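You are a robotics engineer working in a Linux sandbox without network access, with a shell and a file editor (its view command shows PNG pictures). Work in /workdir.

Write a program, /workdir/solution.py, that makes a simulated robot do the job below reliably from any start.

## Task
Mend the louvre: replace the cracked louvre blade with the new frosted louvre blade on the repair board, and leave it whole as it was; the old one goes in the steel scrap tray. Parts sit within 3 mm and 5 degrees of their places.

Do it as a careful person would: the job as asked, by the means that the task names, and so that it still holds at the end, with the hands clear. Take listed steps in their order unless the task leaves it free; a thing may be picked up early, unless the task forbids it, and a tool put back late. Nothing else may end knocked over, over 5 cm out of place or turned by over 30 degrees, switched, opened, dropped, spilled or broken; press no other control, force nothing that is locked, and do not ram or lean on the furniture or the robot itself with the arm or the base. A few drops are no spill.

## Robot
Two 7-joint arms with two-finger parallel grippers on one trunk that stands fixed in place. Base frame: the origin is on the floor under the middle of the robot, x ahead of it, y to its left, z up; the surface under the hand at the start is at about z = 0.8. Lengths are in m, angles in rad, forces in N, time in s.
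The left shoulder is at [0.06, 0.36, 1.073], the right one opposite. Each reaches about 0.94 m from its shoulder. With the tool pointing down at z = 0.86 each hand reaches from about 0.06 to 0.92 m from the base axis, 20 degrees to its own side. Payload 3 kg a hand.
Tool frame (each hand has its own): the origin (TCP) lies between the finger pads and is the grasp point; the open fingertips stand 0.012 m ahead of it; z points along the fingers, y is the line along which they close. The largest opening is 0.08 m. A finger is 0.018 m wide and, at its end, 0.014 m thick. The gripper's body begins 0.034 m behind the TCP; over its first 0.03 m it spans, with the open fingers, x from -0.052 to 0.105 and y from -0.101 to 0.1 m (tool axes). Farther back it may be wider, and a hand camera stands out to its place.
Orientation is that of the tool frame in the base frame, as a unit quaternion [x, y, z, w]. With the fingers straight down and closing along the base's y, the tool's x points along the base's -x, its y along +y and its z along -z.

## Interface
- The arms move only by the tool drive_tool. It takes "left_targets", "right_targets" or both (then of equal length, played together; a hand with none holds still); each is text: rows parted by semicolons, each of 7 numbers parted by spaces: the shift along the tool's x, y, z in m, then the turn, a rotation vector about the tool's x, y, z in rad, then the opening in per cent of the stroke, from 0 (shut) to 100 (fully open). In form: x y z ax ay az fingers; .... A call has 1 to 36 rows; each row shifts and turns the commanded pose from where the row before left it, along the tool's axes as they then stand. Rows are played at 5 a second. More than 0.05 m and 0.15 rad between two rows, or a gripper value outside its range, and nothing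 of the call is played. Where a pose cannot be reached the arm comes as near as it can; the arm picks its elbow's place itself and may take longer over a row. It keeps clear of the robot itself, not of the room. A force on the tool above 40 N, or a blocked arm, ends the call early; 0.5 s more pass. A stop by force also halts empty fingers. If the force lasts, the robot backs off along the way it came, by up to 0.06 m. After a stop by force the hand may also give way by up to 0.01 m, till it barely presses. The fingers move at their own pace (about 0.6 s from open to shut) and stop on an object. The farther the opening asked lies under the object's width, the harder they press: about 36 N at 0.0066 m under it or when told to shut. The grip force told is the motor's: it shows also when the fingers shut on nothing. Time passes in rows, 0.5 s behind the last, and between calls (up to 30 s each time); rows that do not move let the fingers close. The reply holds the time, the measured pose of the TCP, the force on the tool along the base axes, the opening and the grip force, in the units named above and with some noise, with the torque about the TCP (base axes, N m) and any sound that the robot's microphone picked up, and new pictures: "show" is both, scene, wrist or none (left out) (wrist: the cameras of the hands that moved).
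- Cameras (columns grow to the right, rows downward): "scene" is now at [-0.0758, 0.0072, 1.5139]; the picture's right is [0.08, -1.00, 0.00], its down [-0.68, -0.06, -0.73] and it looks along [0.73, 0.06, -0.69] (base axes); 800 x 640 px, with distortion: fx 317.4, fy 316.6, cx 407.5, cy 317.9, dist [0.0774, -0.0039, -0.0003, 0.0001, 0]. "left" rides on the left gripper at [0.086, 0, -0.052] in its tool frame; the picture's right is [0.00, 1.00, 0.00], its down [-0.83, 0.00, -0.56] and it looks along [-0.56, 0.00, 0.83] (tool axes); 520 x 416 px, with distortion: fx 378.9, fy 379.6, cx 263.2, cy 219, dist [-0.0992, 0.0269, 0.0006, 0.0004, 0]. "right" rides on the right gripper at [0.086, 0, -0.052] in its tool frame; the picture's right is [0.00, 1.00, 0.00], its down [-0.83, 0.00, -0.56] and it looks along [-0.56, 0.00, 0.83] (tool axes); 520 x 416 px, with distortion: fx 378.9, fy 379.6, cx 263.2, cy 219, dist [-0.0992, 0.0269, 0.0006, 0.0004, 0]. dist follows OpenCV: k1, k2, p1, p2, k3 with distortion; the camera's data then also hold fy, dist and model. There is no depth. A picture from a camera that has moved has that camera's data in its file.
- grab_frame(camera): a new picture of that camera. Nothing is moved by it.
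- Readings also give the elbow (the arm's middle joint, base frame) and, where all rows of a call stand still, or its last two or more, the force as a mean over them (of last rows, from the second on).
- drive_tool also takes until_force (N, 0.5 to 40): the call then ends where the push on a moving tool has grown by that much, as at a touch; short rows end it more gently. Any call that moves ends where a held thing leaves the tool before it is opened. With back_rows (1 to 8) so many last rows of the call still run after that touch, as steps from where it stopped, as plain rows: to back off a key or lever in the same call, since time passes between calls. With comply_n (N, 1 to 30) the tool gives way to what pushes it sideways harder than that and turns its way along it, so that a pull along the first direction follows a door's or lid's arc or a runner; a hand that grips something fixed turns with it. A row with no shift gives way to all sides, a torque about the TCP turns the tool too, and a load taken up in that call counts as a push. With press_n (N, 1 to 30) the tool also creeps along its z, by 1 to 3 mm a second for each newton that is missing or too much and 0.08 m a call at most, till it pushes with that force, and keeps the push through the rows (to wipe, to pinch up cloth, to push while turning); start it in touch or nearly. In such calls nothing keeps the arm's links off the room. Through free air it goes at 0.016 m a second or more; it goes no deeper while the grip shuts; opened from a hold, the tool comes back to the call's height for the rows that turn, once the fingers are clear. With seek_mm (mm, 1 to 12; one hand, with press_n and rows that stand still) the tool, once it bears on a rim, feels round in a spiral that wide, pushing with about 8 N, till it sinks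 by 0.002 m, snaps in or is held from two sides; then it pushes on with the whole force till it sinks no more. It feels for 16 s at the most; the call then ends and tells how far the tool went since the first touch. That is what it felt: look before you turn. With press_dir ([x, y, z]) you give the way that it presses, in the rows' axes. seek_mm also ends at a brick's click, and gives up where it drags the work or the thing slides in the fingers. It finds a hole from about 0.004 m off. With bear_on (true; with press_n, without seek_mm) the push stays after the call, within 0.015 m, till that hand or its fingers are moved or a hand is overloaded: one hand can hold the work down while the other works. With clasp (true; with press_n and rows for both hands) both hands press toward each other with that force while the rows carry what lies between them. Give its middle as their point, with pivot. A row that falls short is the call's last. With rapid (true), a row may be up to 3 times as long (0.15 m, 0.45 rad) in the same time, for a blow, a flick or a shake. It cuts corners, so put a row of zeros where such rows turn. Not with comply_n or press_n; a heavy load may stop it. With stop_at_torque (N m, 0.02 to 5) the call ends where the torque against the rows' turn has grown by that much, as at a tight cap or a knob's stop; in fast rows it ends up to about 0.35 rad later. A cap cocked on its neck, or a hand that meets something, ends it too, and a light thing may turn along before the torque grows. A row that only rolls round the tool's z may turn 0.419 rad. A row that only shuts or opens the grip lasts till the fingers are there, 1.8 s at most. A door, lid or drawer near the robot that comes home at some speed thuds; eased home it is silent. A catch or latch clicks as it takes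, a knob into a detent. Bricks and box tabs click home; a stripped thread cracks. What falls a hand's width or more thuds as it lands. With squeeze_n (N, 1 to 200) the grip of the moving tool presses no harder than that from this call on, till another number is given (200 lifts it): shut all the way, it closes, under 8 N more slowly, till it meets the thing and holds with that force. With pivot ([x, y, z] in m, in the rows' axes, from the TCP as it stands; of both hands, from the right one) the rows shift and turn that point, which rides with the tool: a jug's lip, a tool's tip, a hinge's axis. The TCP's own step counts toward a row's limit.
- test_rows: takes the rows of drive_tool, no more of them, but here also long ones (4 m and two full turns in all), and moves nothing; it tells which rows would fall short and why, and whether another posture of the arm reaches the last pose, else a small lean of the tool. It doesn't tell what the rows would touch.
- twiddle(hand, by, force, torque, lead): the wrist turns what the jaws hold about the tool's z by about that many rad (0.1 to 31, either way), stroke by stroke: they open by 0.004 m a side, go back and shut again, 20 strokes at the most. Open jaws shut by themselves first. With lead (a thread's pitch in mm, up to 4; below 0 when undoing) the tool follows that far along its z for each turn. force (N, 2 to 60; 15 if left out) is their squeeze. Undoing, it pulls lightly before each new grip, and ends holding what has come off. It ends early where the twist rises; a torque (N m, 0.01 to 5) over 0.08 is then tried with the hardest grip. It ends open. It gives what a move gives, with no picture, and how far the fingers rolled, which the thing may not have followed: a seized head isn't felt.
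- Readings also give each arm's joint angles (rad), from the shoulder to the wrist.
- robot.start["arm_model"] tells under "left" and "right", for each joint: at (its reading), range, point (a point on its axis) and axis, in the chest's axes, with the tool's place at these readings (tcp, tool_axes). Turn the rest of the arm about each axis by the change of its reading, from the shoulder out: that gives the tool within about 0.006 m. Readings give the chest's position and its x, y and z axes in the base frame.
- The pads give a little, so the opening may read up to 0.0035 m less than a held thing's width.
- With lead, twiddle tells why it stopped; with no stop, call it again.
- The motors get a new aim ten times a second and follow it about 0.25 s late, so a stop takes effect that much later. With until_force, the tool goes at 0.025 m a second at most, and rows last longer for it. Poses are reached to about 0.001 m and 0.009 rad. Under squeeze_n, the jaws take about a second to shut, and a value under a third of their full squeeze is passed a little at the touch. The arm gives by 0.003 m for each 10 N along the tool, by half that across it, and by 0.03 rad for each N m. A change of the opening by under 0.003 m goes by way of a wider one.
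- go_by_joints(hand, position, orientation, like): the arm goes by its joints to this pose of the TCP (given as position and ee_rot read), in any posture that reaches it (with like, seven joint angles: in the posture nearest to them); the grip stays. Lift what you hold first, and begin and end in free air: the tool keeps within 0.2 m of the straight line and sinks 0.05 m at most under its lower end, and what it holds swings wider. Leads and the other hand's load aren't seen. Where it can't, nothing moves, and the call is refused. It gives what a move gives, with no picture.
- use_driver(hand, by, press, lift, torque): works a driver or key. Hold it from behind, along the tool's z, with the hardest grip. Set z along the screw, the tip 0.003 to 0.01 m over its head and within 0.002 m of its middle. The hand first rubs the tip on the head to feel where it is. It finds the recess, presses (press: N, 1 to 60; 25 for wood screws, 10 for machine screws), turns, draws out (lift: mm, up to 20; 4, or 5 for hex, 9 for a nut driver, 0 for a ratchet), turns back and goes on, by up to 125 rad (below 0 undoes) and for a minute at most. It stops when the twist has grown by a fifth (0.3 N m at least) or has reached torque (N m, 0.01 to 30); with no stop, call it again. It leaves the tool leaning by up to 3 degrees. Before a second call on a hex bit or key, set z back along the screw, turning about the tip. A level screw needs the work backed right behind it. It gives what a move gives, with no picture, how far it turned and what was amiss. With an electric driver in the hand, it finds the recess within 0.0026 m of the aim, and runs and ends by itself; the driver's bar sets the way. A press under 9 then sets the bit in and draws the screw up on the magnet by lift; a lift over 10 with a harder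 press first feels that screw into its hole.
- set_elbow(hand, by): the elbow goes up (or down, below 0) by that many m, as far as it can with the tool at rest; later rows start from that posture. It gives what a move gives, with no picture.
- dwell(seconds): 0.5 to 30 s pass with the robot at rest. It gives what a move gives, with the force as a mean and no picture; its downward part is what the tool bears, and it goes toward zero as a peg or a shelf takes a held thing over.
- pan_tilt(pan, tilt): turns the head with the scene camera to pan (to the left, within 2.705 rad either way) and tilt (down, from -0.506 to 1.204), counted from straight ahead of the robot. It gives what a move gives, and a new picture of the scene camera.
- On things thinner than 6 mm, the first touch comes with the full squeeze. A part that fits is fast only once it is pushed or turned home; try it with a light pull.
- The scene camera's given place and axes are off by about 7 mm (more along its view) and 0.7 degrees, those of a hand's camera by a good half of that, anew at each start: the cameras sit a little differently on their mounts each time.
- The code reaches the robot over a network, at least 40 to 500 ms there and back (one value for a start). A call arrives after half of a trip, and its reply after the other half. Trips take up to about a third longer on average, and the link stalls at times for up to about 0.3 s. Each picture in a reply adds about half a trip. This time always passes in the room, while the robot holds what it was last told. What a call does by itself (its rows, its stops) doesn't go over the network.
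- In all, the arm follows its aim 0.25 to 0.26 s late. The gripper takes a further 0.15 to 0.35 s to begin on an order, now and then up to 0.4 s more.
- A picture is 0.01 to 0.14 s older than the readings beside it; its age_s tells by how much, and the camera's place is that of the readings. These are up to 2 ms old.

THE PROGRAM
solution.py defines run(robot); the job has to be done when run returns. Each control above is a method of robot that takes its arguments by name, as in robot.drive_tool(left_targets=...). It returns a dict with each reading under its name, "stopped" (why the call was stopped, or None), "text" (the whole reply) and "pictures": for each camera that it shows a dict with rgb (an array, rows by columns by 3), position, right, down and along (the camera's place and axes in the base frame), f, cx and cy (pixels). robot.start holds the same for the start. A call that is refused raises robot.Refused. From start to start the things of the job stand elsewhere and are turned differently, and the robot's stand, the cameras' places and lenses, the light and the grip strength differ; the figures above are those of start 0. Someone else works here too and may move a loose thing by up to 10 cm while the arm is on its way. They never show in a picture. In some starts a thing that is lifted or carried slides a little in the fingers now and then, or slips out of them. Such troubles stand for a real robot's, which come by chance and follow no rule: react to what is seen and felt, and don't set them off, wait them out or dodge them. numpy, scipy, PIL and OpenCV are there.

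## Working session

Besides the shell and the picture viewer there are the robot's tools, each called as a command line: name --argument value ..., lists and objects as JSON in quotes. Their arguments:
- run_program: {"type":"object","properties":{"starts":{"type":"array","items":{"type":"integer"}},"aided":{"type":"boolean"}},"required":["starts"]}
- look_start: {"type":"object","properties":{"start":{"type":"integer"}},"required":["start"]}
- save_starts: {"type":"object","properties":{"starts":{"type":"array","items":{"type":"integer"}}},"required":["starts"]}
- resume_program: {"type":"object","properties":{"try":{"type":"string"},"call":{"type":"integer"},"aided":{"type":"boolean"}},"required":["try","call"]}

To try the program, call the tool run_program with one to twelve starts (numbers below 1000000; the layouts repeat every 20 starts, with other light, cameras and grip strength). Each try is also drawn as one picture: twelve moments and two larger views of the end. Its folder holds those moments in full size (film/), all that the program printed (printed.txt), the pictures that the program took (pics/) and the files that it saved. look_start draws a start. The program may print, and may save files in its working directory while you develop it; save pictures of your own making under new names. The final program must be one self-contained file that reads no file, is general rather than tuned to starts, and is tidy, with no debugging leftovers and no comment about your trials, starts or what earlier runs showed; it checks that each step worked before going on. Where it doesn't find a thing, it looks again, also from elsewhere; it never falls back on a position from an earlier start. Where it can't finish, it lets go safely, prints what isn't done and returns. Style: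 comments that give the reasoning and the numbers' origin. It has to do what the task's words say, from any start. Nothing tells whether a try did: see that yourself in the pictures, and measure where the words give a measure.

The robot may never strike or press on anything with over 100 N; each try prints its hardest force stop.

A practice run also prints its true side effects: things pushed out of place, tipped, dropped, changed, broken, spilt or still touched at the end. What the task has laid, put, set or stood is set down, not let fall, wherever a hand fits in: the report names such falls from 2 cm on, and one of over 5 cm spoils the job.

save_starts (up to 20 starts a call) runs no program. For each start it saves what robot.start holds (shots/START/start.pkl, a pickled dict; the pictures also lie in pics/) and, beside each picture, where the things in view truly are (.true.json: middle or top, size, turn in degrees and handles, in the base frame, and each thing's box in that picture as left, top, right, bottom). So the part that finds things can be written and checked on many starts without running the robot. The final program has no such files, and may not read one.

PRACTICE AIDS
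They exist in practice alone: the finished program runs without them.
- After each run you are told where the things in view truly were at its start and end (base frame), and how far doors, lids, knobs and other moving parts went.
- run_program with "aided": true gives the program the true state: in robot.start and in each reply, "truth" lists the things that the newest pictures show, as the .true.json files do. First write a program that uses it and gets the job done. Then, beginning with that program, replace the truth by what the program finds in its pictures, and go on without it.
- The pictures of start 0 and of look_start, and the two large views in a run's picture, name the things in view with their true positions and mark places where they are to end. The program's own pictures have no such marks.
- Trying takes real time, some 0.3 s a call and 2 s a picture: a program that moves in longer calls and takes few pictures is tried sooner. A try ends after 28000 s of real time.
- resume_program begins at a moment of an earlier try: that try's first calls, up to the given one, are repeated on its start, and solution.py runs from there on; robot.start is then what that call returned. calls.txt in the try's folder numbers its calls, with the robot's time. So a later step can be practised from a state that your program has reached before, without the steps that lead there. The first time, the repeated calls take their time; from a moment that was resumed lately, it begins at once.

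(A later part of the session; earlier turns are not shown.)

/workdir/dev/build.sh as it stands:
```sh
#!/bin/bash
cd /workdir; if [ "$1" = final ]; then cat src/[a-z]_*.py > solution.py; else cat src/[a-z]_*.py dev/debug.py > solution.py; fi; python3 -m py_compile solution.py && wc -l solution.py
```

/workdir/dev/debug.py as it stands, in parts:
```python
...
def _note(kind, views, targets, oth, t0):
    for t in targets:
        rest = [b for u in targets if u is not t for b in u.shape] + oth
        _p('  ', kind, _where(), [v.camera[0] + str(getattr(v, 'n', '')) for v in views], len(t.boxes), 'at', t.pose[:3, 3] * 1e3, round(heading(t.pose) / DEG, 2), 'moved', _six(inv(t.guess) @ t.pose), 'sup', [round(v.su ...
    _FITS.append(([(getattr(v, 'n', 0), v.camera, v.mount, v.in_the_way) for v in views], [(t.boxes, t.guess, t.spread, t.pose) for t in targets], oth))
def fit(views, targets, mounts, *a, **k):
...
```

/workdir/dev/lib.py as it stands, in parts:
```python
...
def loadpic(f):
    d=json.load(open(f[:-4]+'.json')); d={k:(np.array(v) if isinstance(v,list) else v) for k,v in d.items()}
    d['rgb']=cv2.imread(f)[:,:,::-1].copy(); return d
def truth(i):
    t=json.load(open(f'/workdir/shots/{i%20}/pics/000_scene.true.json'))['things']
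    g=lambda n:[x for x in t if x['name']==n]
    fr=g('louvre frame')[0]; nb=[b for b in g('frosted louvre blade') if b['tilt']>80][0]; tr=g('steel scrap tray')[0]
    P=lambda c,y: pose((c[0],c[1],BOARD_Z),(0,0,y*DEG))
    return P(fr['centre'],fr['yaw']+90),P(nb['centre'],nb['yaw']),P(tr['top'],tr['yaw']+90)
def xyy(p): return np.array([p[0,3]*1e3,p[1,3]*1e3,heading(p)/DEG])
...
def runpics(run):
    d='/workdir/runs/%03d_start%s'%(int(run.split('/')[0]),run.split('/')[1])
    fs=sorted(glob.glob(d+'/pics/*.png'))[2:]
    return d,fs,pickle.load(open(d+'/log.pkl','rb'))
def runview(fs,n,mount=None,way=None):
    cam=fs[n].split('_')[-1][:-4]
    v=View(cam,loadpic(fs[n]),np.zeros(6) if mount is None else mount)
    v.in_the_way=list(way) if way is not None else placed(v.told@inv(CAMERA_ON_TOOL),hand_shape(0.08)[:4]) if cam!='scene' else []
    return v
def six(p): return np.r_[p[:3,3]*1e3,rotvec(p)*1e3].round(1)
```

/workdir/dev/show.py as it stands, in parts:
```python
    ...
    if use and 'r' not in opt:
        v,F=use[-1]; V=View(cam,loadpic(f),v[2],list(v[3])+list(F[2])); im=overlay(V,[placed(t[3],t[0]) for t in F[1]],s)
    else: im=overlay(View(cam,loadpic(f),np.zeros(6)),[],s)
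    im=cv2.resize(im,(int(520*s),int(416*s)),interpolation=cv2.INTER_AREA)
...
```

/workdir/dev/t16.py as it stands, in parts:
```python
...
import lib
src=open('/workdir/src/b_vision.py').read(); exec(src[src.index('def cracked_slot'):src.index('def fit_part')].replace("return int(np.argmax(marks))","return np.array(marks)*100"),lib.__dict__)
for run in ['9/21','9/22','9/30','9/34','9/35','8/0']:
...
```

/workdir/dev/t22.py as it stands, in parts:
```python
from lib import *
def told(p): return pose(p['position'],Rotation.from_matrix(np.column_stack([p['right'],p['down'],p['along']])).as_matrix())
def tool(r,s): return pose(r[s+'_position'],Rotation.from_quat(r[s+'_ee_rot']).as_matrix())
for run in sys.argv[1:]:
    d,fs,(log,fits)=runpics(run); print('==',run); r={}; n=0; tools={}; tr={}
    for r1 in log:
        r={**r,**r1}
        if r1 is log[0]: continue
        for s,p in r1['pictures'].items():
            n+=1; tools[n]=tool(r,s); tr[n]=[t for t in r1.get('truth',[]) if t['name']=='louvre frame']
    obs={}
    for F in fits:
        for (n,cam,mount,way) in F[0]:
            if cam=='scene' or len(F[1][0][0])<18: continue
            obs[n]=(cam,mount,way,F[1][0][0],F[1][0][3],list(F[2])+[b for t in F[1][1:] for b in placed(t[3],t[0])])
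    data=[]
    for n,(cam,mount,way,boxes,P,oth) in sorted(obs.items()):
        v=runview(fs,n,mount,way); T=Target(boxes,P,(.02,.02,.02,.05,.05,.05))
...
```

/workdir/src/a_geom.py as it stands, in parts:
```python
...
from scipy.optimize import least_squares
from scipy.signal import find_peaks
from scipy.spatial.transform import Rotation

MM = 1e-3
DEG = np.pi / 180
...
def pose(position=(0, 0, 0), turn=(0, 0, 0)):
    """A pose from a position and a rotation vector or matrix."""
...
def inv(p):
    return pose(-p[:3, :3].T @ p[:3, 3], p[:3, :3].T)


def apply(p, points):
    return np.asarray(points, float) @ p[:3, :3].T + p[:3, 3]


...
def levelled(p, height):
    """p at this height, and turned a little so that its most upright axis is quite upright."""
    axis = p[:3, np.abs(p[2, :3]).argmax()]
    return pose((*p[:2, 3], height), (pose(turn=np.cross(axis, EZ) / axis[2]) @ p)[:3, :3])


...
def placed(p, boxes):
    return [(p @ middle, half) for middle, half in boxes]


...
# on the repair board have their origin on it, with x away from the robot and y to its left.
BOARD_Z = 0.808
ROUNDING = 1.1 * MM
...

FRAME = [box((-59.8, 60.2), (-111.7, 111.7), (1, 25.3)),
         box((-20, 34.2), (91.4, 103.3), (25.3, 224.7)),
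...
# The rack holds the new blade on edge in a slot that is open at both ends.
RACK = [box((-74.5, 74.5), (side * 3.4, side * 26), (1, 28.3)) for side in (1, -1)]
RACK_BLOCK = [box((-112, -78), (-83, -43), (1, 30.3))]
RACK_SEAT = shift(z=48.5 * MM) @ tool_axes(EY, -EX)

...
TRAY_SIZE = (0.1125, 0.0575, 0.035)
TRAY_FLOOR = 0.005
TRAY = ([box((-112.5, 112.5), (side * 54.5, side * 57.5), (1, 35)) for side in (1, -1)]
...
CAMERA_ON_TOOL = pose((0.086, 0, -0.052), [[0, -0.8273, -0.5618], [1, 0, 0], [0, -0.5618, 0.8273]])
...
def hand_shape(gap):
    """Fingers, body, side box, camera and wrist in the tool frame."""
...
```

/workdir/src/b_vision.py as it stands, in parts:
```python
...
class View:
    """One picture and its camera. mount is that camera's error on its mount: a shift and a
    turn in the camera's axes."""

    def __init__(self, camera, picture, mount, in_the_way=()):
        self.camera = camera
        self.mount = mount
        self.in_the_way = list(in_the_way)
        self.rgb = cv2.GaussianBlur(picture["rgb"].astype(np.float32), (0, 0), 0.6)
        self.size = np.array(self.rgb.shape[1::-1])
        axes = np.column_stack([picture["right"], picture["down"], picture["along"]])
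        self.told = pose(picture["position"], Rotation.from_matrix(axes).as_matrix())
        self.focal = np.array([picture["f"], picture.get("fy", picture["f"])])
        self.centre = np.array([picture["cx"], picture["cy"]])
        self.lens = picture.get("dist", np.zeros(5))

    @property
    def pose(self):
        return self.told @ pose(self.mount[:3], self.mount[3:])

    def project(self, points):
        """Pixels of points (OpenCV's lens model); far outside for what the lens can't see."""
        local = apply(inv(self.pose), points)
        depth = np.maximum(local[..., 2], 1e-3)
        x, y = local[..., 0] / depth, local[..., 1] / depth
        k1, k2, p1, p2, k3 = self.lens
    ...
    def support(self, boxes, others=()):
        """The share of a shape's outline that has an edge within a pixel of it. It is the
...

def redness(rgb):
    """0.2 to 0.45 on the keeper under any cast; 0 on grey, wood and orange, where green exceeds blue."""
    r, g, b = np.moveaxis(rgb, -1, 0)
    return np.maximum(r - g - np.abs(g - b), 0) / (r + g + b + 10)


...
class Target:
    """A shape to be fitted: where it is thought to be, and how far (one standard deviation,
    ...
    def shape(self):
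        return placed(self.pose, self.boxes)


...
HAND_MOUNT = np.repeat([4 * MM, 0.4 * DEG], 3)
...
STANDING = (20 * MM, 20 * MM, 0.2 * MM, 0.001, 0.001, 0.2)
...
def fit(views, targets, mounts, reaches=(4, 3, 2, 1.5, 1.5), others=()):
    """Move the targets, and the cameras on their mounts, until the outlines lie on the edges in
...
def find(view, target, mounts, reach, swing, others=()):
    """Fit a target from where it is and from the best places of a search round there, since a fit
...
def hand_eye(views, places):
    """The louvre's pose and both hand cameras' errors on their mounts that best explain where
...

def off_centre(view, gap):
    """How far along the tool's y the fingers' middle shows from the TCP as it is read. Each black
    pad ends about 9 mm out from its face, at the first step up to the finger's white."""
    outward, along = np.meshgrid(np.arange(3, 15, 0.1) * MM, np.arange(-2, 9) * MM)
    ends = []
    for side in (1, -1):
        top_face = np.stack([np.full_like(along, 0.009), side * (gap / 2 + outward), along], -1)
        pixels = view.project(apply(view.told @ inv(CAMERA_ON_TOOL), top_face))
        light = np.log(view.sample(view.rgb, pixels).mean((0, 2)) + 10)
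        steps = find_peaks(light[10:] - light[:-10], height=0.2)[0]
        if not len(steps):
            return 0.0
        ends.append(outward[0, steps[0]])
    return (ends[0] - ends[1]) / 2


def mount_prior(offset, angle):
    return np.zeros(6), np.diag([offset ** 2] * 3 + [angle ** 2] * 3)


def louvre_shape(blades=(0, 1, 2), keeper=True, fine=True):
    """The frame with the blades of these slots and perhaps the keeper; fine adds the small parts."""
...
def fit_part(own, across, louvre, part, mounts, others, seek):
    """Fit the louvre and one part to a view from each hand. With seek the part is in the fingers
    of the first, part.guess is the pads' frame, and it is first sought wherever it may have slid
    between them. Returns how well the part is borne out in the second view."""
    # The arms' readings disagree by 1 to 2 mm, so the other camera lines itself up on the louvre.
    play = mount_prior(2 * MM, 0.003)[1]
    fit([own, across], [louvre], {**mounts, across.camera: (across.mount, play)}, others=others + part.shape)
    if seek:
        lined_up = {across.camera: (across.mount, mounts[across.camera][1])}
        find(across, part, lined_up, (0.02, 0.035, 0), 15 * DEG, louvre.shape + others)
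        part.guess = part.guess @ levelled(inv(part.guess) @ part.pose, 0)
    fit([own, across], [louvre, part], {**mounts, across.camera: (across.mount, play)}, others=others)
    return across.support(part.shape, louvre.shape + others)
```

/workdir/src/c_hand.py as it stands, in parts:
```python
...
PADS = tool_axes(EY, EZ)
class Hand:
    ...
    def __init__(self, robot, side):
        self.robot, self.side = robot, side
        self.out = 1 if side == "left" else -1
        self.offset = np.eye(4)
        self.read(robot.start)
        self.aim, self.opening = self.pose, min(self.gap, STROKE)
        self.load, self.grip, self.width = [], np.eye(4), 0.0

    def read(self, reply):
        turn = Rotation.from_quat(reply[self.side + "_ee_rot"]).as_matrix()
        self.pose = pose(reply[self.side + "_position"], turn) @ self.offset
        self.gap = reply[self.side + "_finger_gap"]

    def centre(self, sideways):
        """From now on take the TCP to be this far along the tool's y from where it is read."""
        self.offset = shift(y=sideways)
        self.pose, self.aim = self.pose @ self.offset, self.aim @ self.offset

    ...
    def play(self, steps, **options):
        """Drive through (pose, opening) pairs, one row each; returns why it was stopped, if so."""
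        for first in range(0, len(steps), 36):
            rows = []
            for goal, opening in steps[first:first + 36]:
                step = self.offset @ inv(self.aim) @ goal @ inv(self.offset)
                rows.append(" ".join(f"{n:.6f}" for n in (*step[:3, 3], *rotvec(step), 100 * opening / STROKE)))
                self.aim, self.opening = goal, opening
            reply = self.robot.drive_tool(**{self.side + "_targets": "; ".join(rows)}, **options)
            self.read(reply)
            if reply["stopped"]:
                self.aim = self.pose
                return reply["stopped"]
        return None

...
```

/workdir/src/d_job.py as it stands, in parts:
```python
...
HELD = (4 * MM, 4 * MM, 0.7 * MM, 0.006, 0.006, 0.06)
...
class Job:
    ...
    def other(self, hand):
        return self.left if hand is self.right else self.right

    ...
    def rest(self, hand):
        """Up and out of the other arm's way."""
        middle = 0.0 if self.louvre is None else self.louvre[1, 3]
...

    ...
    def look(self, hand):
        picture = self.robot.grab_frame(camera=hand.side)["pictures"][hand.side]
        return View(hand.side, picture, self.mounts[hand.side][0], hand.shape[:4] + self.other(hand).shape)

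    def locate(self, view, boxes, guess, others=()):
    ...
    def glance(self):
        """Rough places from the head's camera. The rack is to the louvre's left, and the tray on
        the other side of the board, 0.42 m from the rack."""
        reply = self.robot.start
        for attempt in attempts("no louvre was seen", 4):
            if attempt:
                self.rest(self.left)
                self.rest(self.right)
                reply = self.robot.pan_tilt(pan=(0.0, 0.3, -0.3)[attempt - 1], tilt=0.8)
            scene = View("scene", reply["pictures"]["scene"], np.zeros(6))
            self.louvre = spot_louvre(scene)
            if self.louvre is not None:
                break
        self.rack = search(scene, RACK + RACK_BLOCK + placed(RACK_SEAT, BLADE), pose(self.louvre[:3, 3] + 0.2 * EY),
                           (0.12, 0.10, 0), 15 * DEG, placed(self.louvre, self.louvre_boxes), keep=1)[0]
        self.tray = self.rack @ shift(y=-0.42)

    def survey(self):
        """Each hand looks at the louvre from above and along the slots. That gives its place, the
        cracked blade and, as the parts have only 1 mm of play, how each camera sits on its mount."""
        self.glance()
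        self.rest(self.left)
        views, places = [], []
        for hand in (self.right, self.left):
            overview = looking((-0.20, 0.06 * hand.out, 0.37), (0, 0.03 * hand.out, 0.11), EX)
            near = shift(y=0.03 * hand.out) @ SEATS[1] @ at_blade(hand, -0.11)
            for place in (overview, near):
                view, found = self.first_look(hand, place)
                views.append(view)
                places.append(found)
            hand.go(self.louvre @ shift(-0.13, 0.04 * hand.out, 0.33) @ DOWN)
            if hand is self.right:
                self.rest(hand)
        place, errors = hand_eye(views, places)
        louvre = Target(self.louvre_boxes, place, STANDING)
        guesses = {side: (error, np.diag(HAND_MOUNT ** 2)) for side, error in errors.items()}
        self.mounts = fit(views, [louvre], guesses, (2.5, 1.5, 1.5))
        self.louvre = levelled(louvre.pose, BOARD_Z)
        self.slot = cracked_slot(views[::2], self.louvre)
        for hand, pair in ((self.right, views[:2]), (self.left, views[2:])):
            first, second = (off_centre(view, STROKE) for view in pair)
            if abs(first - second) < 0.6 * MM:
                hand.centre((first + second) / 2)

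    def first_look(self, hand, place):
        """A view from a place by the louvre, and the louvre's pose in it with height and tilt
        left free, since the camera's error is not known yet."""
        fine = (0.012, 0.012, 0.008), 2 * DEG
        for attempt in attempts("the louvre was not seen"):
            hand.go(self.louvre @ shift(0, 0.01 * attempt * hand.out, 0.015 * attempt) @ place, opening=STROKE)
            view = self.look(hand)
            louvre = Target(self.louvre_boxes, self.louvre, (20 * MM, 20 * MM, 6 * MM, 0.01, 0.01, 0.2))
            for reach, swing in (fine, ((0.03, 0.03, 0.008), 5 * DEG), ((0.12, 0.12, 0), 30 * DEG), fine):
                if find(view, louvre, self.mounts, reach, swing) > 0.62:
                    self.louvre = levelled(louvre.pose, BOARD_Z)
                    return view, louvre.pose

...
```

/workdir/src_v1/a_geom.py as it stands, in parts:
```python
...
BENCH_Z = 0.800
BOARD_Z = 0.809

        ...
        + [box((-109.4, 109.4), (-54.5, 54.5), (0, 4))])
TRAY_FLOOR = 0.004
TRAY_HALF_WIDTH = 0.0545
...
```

```bash
cd /workdir; cp -r src src_v3; python3 - <<'E'
import re
def sub(f,a,b,n=1):
    s=open(f).read(); assert s.count(a)>=1,(f,a); 
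    if n==1: assert s.count(a)==1,(f,a,s.count(a))
    open(f,'w').write(s.replace(a,b))
g='src/a_geom.py'
sub(g,'BOARD_Z = 0.808','BOARD_Z = 0.809')
sub(g,'(-111.7, 111.7), (1, 25.3))','(-111.7, 111.7), (0, 25.3))')
sub(g,'(1, 28.3)','(0, 28)'); sub(g,'(1, 30.3)','(0, 30)'); sub(g,'48.5 * MM','48 * MM')
sub(g,'TRAY_FLOOR = 0.005','TRAY_FLOOR = 0.004'); sub(g,'(1, 35)','(0, 35)',2)
v='src/b_vision.py'
sub(v,'''    """One picture and its camera. mount is that camera's error on its mount: a shift and a
    turn in the camera's axes."""

    def __init__(self, camera, picture, mount, in_the_way=()):
        self.camera = camera
        self.mount = mount
''','''    """One picture and its camera. told is the camera's pose as given, and mount its error
    there: a shift and a turn in the camera's axes."""

    def __init__(self, camera, picture, told, mount=np.zeros(6), in_the_way=()):
        self.camera, self.told, self.mount = camera, told, mount
''')
sub(v,'''        axes = np.column_stack([picture["right"], picture["down"], picture["along"]])
        self.told = pose(picture["position"], Rotation.from_matrix(axes).as_matrix())
''','')
s=open(v).read(); i=s.index('def off_centre'); j=s.index('def mount_prior'); open('dev/off_centre.py','w').write('from scipy.signal import find_peaks\n'+s[i:j]); open(v,'w').write(s[:i]+s[j:])
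sub(g,'from scipy.signal import find_peaks\n','')
h='src/c_hand.py'
sub(h,'        self.offset = np.eye(4)\n','')
sub(h,', turn) @ self.offset',', turn)')
s=open(h).read(); i=s.index('    def centre'); j=s.index('    @property\n    def shape'); open(h,'w').write(s[:i]+s[j:])
sub(h,'self.offset @ inv(self.aim) @ goal @ inv(self.offset)','inv(self.aim) @ goal')
d='src/d_job.py'
sub(d,'''        picture = self.robot.grab_frame(camera=hand.side)["pictures"][hand.side]
        return View(hand.side, picture, self.mounts[hand.side][0], hand.shape[:4] + self.other(hand).shape)
''','''        """A view from a hand at rest. The camera's pose is taken from the tool's reading, by which
        the hand is steered: the one that comes with the picture strays from that by up to 3 mm."""
        reply = self.robot.dwell(seconds=0.5)
        self.left.read(reply)
        self.right.read(reply)
        picture = self.robot.grab_frame(camera=hand.side)["pictures"][hand.side]
        return View(hand.side, picture, hand.pose @ CAMERA_ON_TOOL, self.mounts[hand.side][0],
                    hand.shape[:4] + self.other(hand).shape)
''')
sub(d,'''            scene = View("scene", reply["pictures"]["scene"], np.zeros(6))
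''','''            scene = head_view(reply)
''')
s=open(d).read(); i=s.index('        for hand, pair in (('); j=s.index('\n    def first_look'); open(d,'w').write(s[:i]+s[j:])
sub(v,'''def redness(rgb):''','''def head_view(reply):
    picture = reply["pictures"]["scene"]
    axes = np.column_stack([picture["right"], picture["down"], picture["along"]])
    return View("scene", picture, pose(picture["position"], Rotation.from_matrix(axes).as_matrix()))


def redness(rgb):''')
b='dev/debug.py'
sub(b,"v.camera, v.mount, v.in_the_way)","v.camera, v.mount, v.in_the_way, v.told)")
l='dev/lib.py'
s=open(l).read(); i=s.index('def runview'); j=s.index('def six')
open(l,'w').write(s[:i]+'''def told(p): return pose(p['position'],Rotation.from_matrix(np.column_stack([p['right'],p['down'],p['along']])).as_matrix())
def tool(r,s): return pose(r[s+'_position'],Rotation.from_quat(r[s+'_ee_rot']).as_matrix())
def states(log):
    """picture number -> merged readings"""
    r={}; out={}; n=0
    for k,r1 in enumerate(log):
        r={**r,**r1}
        if k==0: out[0]=r; continue
        for s in r1['pictures']: n+=1; out[n]=r
    return out
def runview(fs,log,n,mount=None,way=None):
    cam=fs[n].split('_')[-1][:-4]; p=loadpic(fs[n]); r=states(log)[n]
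    v=View(cam,p,told(p) if cam=='scene' else tool(r,cam)@CAMERA_ON_TOOL,np.zeros(6) if mount is None else mount)
    v.in_the_way=list(way) if way is not None else placed(tool(r,cam),hand_shape(r[cam+'_finger_gap'])[:4]) if cam!='scene' else []
    return v
'''+s[j:])
w='dev/show.py'
sub(w,"V=View(cam,loadpic(f),v[2],list(v[3])+list(F[2]))","V=View(cam,loadpic(f),v[4],v[2],list(v[3])+list(F[2]))")
sub(w,"View(cam,loadpic(f),np.zeros(6))","View(cam,loadpic(f),np.eye(4))")
E
cd dev; cat > t23.py <<'E'
# replay calibration with read poses; check finger centre, rack height, held blade own support
from lib import *
exec(open('off_centre.py').read())
for run in sys.argv[1:]:
    d,fs,(log,fits)=runpics(run); vs,ts,_=[f for f in fits if len(f[0])==4][0]
    views=[runview(fs,log,v[0],v[2],v[3]) for v in vs]; places=[]
    for V in views:
        V.mount=np.zeros(6); T=Target(louvre_shape(),levelled(ts[0][3],BOARD_Z),(20 * MM, 20 * MM, 6 * MM, 0.01, 0.01, 0.2))
        find(V,T,{V.camera:mount_prior(.2*MM,.0007)},(0.012, 0.012, 0.008), 2 * DEG); places.append(T.pose)
    P,err=hand_eye(views,places); T=Target(louvre_shape(),P,STANDING)
    m=fit(views,[T],{s:(e,np.diag(HAND_MOUNT**2)) for s,e in err.items()},(2.5,1.5,1.5))
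    print(run,xyy(T.pose)-xyy(truth(int(run.split('/')[1]))[0]),T.pose[2,3],[round(v.support(T.shape),2) for v in views],{k:(v[0]*1e3).round(1) for k,v in m.items()},'off',[round(1e3*float(off_centre(v,.08)),2) for v in views])
    S=states(log)
    for vs,ts,oth in fits:
        if len(vs)==2 and len(ts)==2:
            own,across=[runview(fs,log,v[0],m[v[1]][0],v[3]) for v in vs]
            L=Target(ts[0][0],levelled(ts[0][3],BOARD_Z),STANDING); r=S[vs[0][0]]; H=tool(r,own.camera)
            held=ts[1][2][0]>3e-3
            if held: pads=H@PADS; part=Target(placed(levelled(inv(pads)@ts[1][3],0),ts[1][0]),pads,HELD)
            else: part=Target(ts[1][0],ts[1][3],ts[1][2])
            fit([own,across],[L],m,others=oth+part.shape); fit([own,across],[L,part],m,others=oth)
            want='keeper' if len(ts[1][0])==2 else 'blade'; c=part.shape[0][0][:3,3]
            if want=='keeper': c=apply(part.shape[0][0],(.02025,0,0))
            tr=min([np.array(t['centre']) for t in r['truth'] if want in t['name']],key=lambda x:np.linalg.norm(x-c))
            fr=[np.array(t['centre']) for t in r['truth'] if 'frame' in t['name']][0]
            print('  ',vs[0][0],own.camera,want,held,'err',((c-tr)*1e3).round(1),'louvre',((L.pose[:2,3]-fr[:2])*1e3).round(1),'sup',[round(v.support(part.shape,L.shape+oth),2) for v in(own,across)],[round(v.support(L.shape,part.shape+oth),2) for v in(own,across)],six(inv(part.guess)@part.pose))
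E
OMP_NUM_THREADS=1 python3 t23.py 13/30 13/33 13/38 13/37
```

```text
13/30 [-0.36 -0.21 -0.27] 0.8094251815172954 [0.88, 0.72, 0.78, 0.85] {'left': array([ 1.8, -0.3,  4.5, -6.6, -4.9,  0.6]), 'right': array([ 0.6,  0.1,  8.2, -0.6,  3.4, -5.4])} off [0.25, 0.2, 0.2, 0.15]
   11 left keeper True err [ 0.5  0.3 -0.2] louvre [ 0.1 -0.5] sup [0.85, 0.95] [0.8, 0.78] [ 0.4 -1.6  0.2 -0.7 -0.7 -0.6]
   13 left keeper True err [0.1 0.  0.3] louvre [ 0.  -0.2] sup [0.8, 0.83] [0.79, 0.76] [ 0.6 -1.7  0.1  0.4 -1.7  1.4]
   15 left keeper False err [ 0.   0.8 -4.9] louvre [-0.3 -0.3] sup [0.77, 0.88] [0.83, 0.76] [ 0.2 -2.7  0.5  4.4  2.  13.3]
   17 left keeper False err [ 0.1  0.5 -0.3] louvre [-0.3 -0.3] sup [0.62, 0.93] [0.82, 0.75] [-0.1 -2.7  1.8  1.6  4.6 16.8]
   22 left blade True err [-0.2 -0.5 -0.2] louvre [-0.4 -0.5] sup [0.75, 0.85] [0.83, 0.74] [-0.9  1.   0.2 -1.6  1.  18.7]
   24 left blade True err [-0.4 -0.2 -0.2] louvre [-0.5 -0.6] sup [0.8, 0.96] [0.84, 0.77] [-0.2  1.9  0.1 -1.8  3.1 15.3]
   26 left blade True err [-0.4 -0.1 -0.3] louvre [-0.1 -0.5] sup [0.95, 0.97] [0.83, 0.77] [-0.6  1.2 -0.  -1.9  3.4 24.4]
   28 left blade True err [ 0.1  0.4 -0.3] louvre [-0.4 -0.2] sup [0.92, 0.98] [0.81, 0.75] [-0.4  1.9 -0.  -1.8  2.4 14.6]
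   30 left blade True err [-0.9  0.3 -0.4] louvre [-0.3 -0.4] sup [0.94, 0.96] [0.81, 0.75] [-0.4  2.1  0.  -1.3  3.  16.5]
13/33 [0.67 0.22 0.37] 0.8094734312917568 [0.84, 0.78, 0.82, 0.87] {'left': array([  0.5,   0.4,   3.7, -11.3,   4.3,   0.6]), 'right': array([-0.1, -5.5,  1.2,  4.8,  1.4,  5. ])} off [-0.2, -0.2, 0.4, 0.3]
   11 left keeper True err [0.8 0.2 0.5] louvre [-0.1  1.1] sup [0.96, 0.98] [0.84, 0.82] [ 0.2 -0.9  0.3  2.9 -1.2  0.5]
   13 left keeper True err [ 0.7 -0.2 -0. ] louvre [0.  0.7] sup [0.36, 0.95] [0.82, 0.84] [ 0.7 -0.9  0.3  3.4 -1.6  2. ]
   15 left keeper False err [-0.1  0.9 -0.3] louvre [-0.4  0.7] sup [0.9, 0.98] [0.84, 0.85] [ 0.3 -0.1  0.7  0.5  1.9 10.9]
   17 left keeper False err [ 0.4  0.2 -0.1] louvre [0.1 0.9] sup [0.54, 0.93] [0.82, 0.81] [ 0.2 -0.   1.   0.1  1.8  3.9]
   22 left blade True err [ 0.2 -0.9  0. ] louvre [-0.5  0. ] sup [0.32, 0.86] [0.82, 0.87] [ 0.3  1.  -0.2 -0.3  0.5  5.4]
   24 left blade True err [ 0.8 -0.1 -0.5] louvre [-0.4 -0.2] sup [0.58, 0.94] [0.76, 0.87] [-1.1  3.6 -0.3 -2.3  0.5 -2.8]
   26 left blade False err [-0.5 -0.4  0.1] louvre [-0.7 -0.1] sup [0.34, 0.96] [0.8, 0.89] [-0.2 -0.6  0.3 -2.3  2.6  4. ]
   28 right keeper True err [-0.3  0.3  0.2] louvre [-0.7  0.5] sup [0.96, 0.97] [0.86, 0.83] [-1.1 -0.8 -0.2  0.7 -2.3 -1.4]
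   30 right keeper True err [ 0.  -0.8  0.5] louvre [-0.6 -0.2] sup [0.96, 0.85] [0.83, 0.83] [-0.9 -0.9 -0.2 -0.1 -2.9 -2.2]
   32 right keeper False err [ 0.8  0.5 -1.5] louvre [-0.7  0.1] sup [0.95, 0.79] [0.84, 0.82] [-0.4 -1.2 -0.   0.7 -2.3 13.5]
   34 right keeper False err [ 0.5 -0.3  0.4] louvre [-0.4 -0.1] sup [0.71, 0.84] [0.83, 0.81] [-0.3 -1.3  1.   1.  -1.4 16. ]
13/38 [-0.41  0.29 -0.04] 0.8093475700322199 [0.85, 0.75, 0.81, 0.79] {'left': array([-0.9, -6.5, -2.8, -2. , -1. ,  6.3]), 'right': array([ 0.7, -1.1, -0.1, -1.4,  1.9,  5. ])} off [-0.05, -0.1, -0.1, -0.15]
   11 left keeper True err [ 0.5 -0.8  0.4] louvre [0.1 0. ] sup [0.94, 0.98] [0.8, 0.82] [-0.4 -1.4  0.3 -3.4 -1.4 -0.2]
   13 left keeper True err [ 1.  -0.1  0.2] louvre [0.3 0.3] sup [0.94, 0.85] [0.79, 0.81] [-0.3 -1.5  0.2 -2.3 -1.7 -0.8]
   15 left keeper False err [ 0.7  0.9 -0.2] louvre [0.2 0.1] sup [0.86, 0.97] [0.79, 0.77] [-0.1 -0.4  1.4  0.9 -1.2 13.6]
   17 left keeper False err [ 0.8  0.4 -0.1] louvre [0.3 0.4] sup [0.3, 0.95] [0.78, 0.79] [ 0.1  0.1  1.4  0.2 -0.8 12.2]
   22 left blade True err [-0.2  0.1  0.1] louvre [-0.3  0.1] sup [0.53, 0.87] [0.79, 0.84] [-0.5 -0.2 -0.1 -1.6  1.1  2.7]
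   24 left blade True err [-0.1 -0.   0.4] louvre [-0.3  0.2] sup [0.28, 0.98] [0.8, 0.81] [-0.3  0.2  0.  -0.7 -0.   2.2]
   26 left blade False err [ 0.3  0.  -0.5] louvre [-0.3  0.3] sup [0.2, 0.93] [0.81, 0.77] [-0.2  1.1  0.4  1.3 -7.4 10.8]
   28 right keeper True err [ 0.2 -0.4  0.2] louvre [-0.6 -0.1] sup [0.88, 0.95] [0.81, 0.82] [-1.1 -0.8 -0.2 -0.9  2.3 -0.3]
   30 right keeper True err [-0.4 -0.2  0. ] louvre [-0.3  0.2] sup [0.96, 0.77] [0.79, 0.77] [-1.2 -1.  -0.1 -2.1 -0.3 -1. ]
   32 right keeper False err [ 0.1 -0.3 -0.3] louvre [-0.6 -0.1] sup [0.88, 0.74] [0.8, 0.79] [-1.  -0.4  0.9  0.1 -0.4 -0.4]
   34 right keeper False err [-0.3  0.2 -0.1] louvre [-0.5  0. ] sup [0.68, 0.8] [0.79, 0.8] [-0.9 -0.2  1.1  0.2 -0.6  2.4]
13/37 [-0.69  0.89  0.42] 0.80945918438566 [0.83, 0.7, 0.82, 0.87] {'left': array([ 0.8,  4.1, -0.2,  4.9, -6.3, -2.8]), 'right': array([ 1.7, -1.8,  3.2, 10.1,  1.1,  5.7])} off [0.1, 0.05, 0.0, 0.0]
   11 left keeper True err [0.3 0.4 0.8] louvre [-0.8  0. ] sup [0.92, 0.87] [0.85, 0.62] [ 0.  -1.1  0.1 -1.8 -2.3  2. ]
   13 left keeper True err [0.2 0.4 1. ] louvre [-0.6 -0. ] sup [0.98, 0.84] [0.83, 0.62] [ 0.3 -2.2  0.1 -1.5 -2.1  2.5]
   15 left keeper False err [ 0.5  1.  -0.4] louvre [-0.4 -0.3] sup [0.9, 0.97] [0.85, 0.6] [ 0.  -2.1  1.9 -0.6  1.9 18.8]
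   17 left keeper False err [0.6 0.4 0.1] louvre [-0.4 -0.4] sup [0.71, 0.95] [0.81, 0.61] [-0.4 -2.1  2.1 -0.   2.5 12.4]
```

```bash
cd /workdir; python3 - <<'E'
def sub(f,a,b):
    s=open(f).read(); assert s.count(a)==1,(f,a,s.count(a)); open(f,'w').write(s.replace(a,b))
sub('src/a_geom.py','BOARD_Z = 0.809','BOARD_Z = 0.8094')
v='src/b_vision.py'
s=open(v).read(); i=s.index('    # The arms\' readings disagree'); 
open(v,'w').write(s[:i]+'''    if seek:
        find(across, part, mounts, (0.02, 0.035, 0), 15 * DEG, louvre.shape + others)
        part.guess = part.guess @ levelled(inv(part.guess) @ part.pose, 0)
    fit([own, across], [louvre, part], mounts, others=others)
    return across.support(part.shape, louvre.shape + others)
''')
E
dev/build.sh
```

```text
1151 solution.py
```

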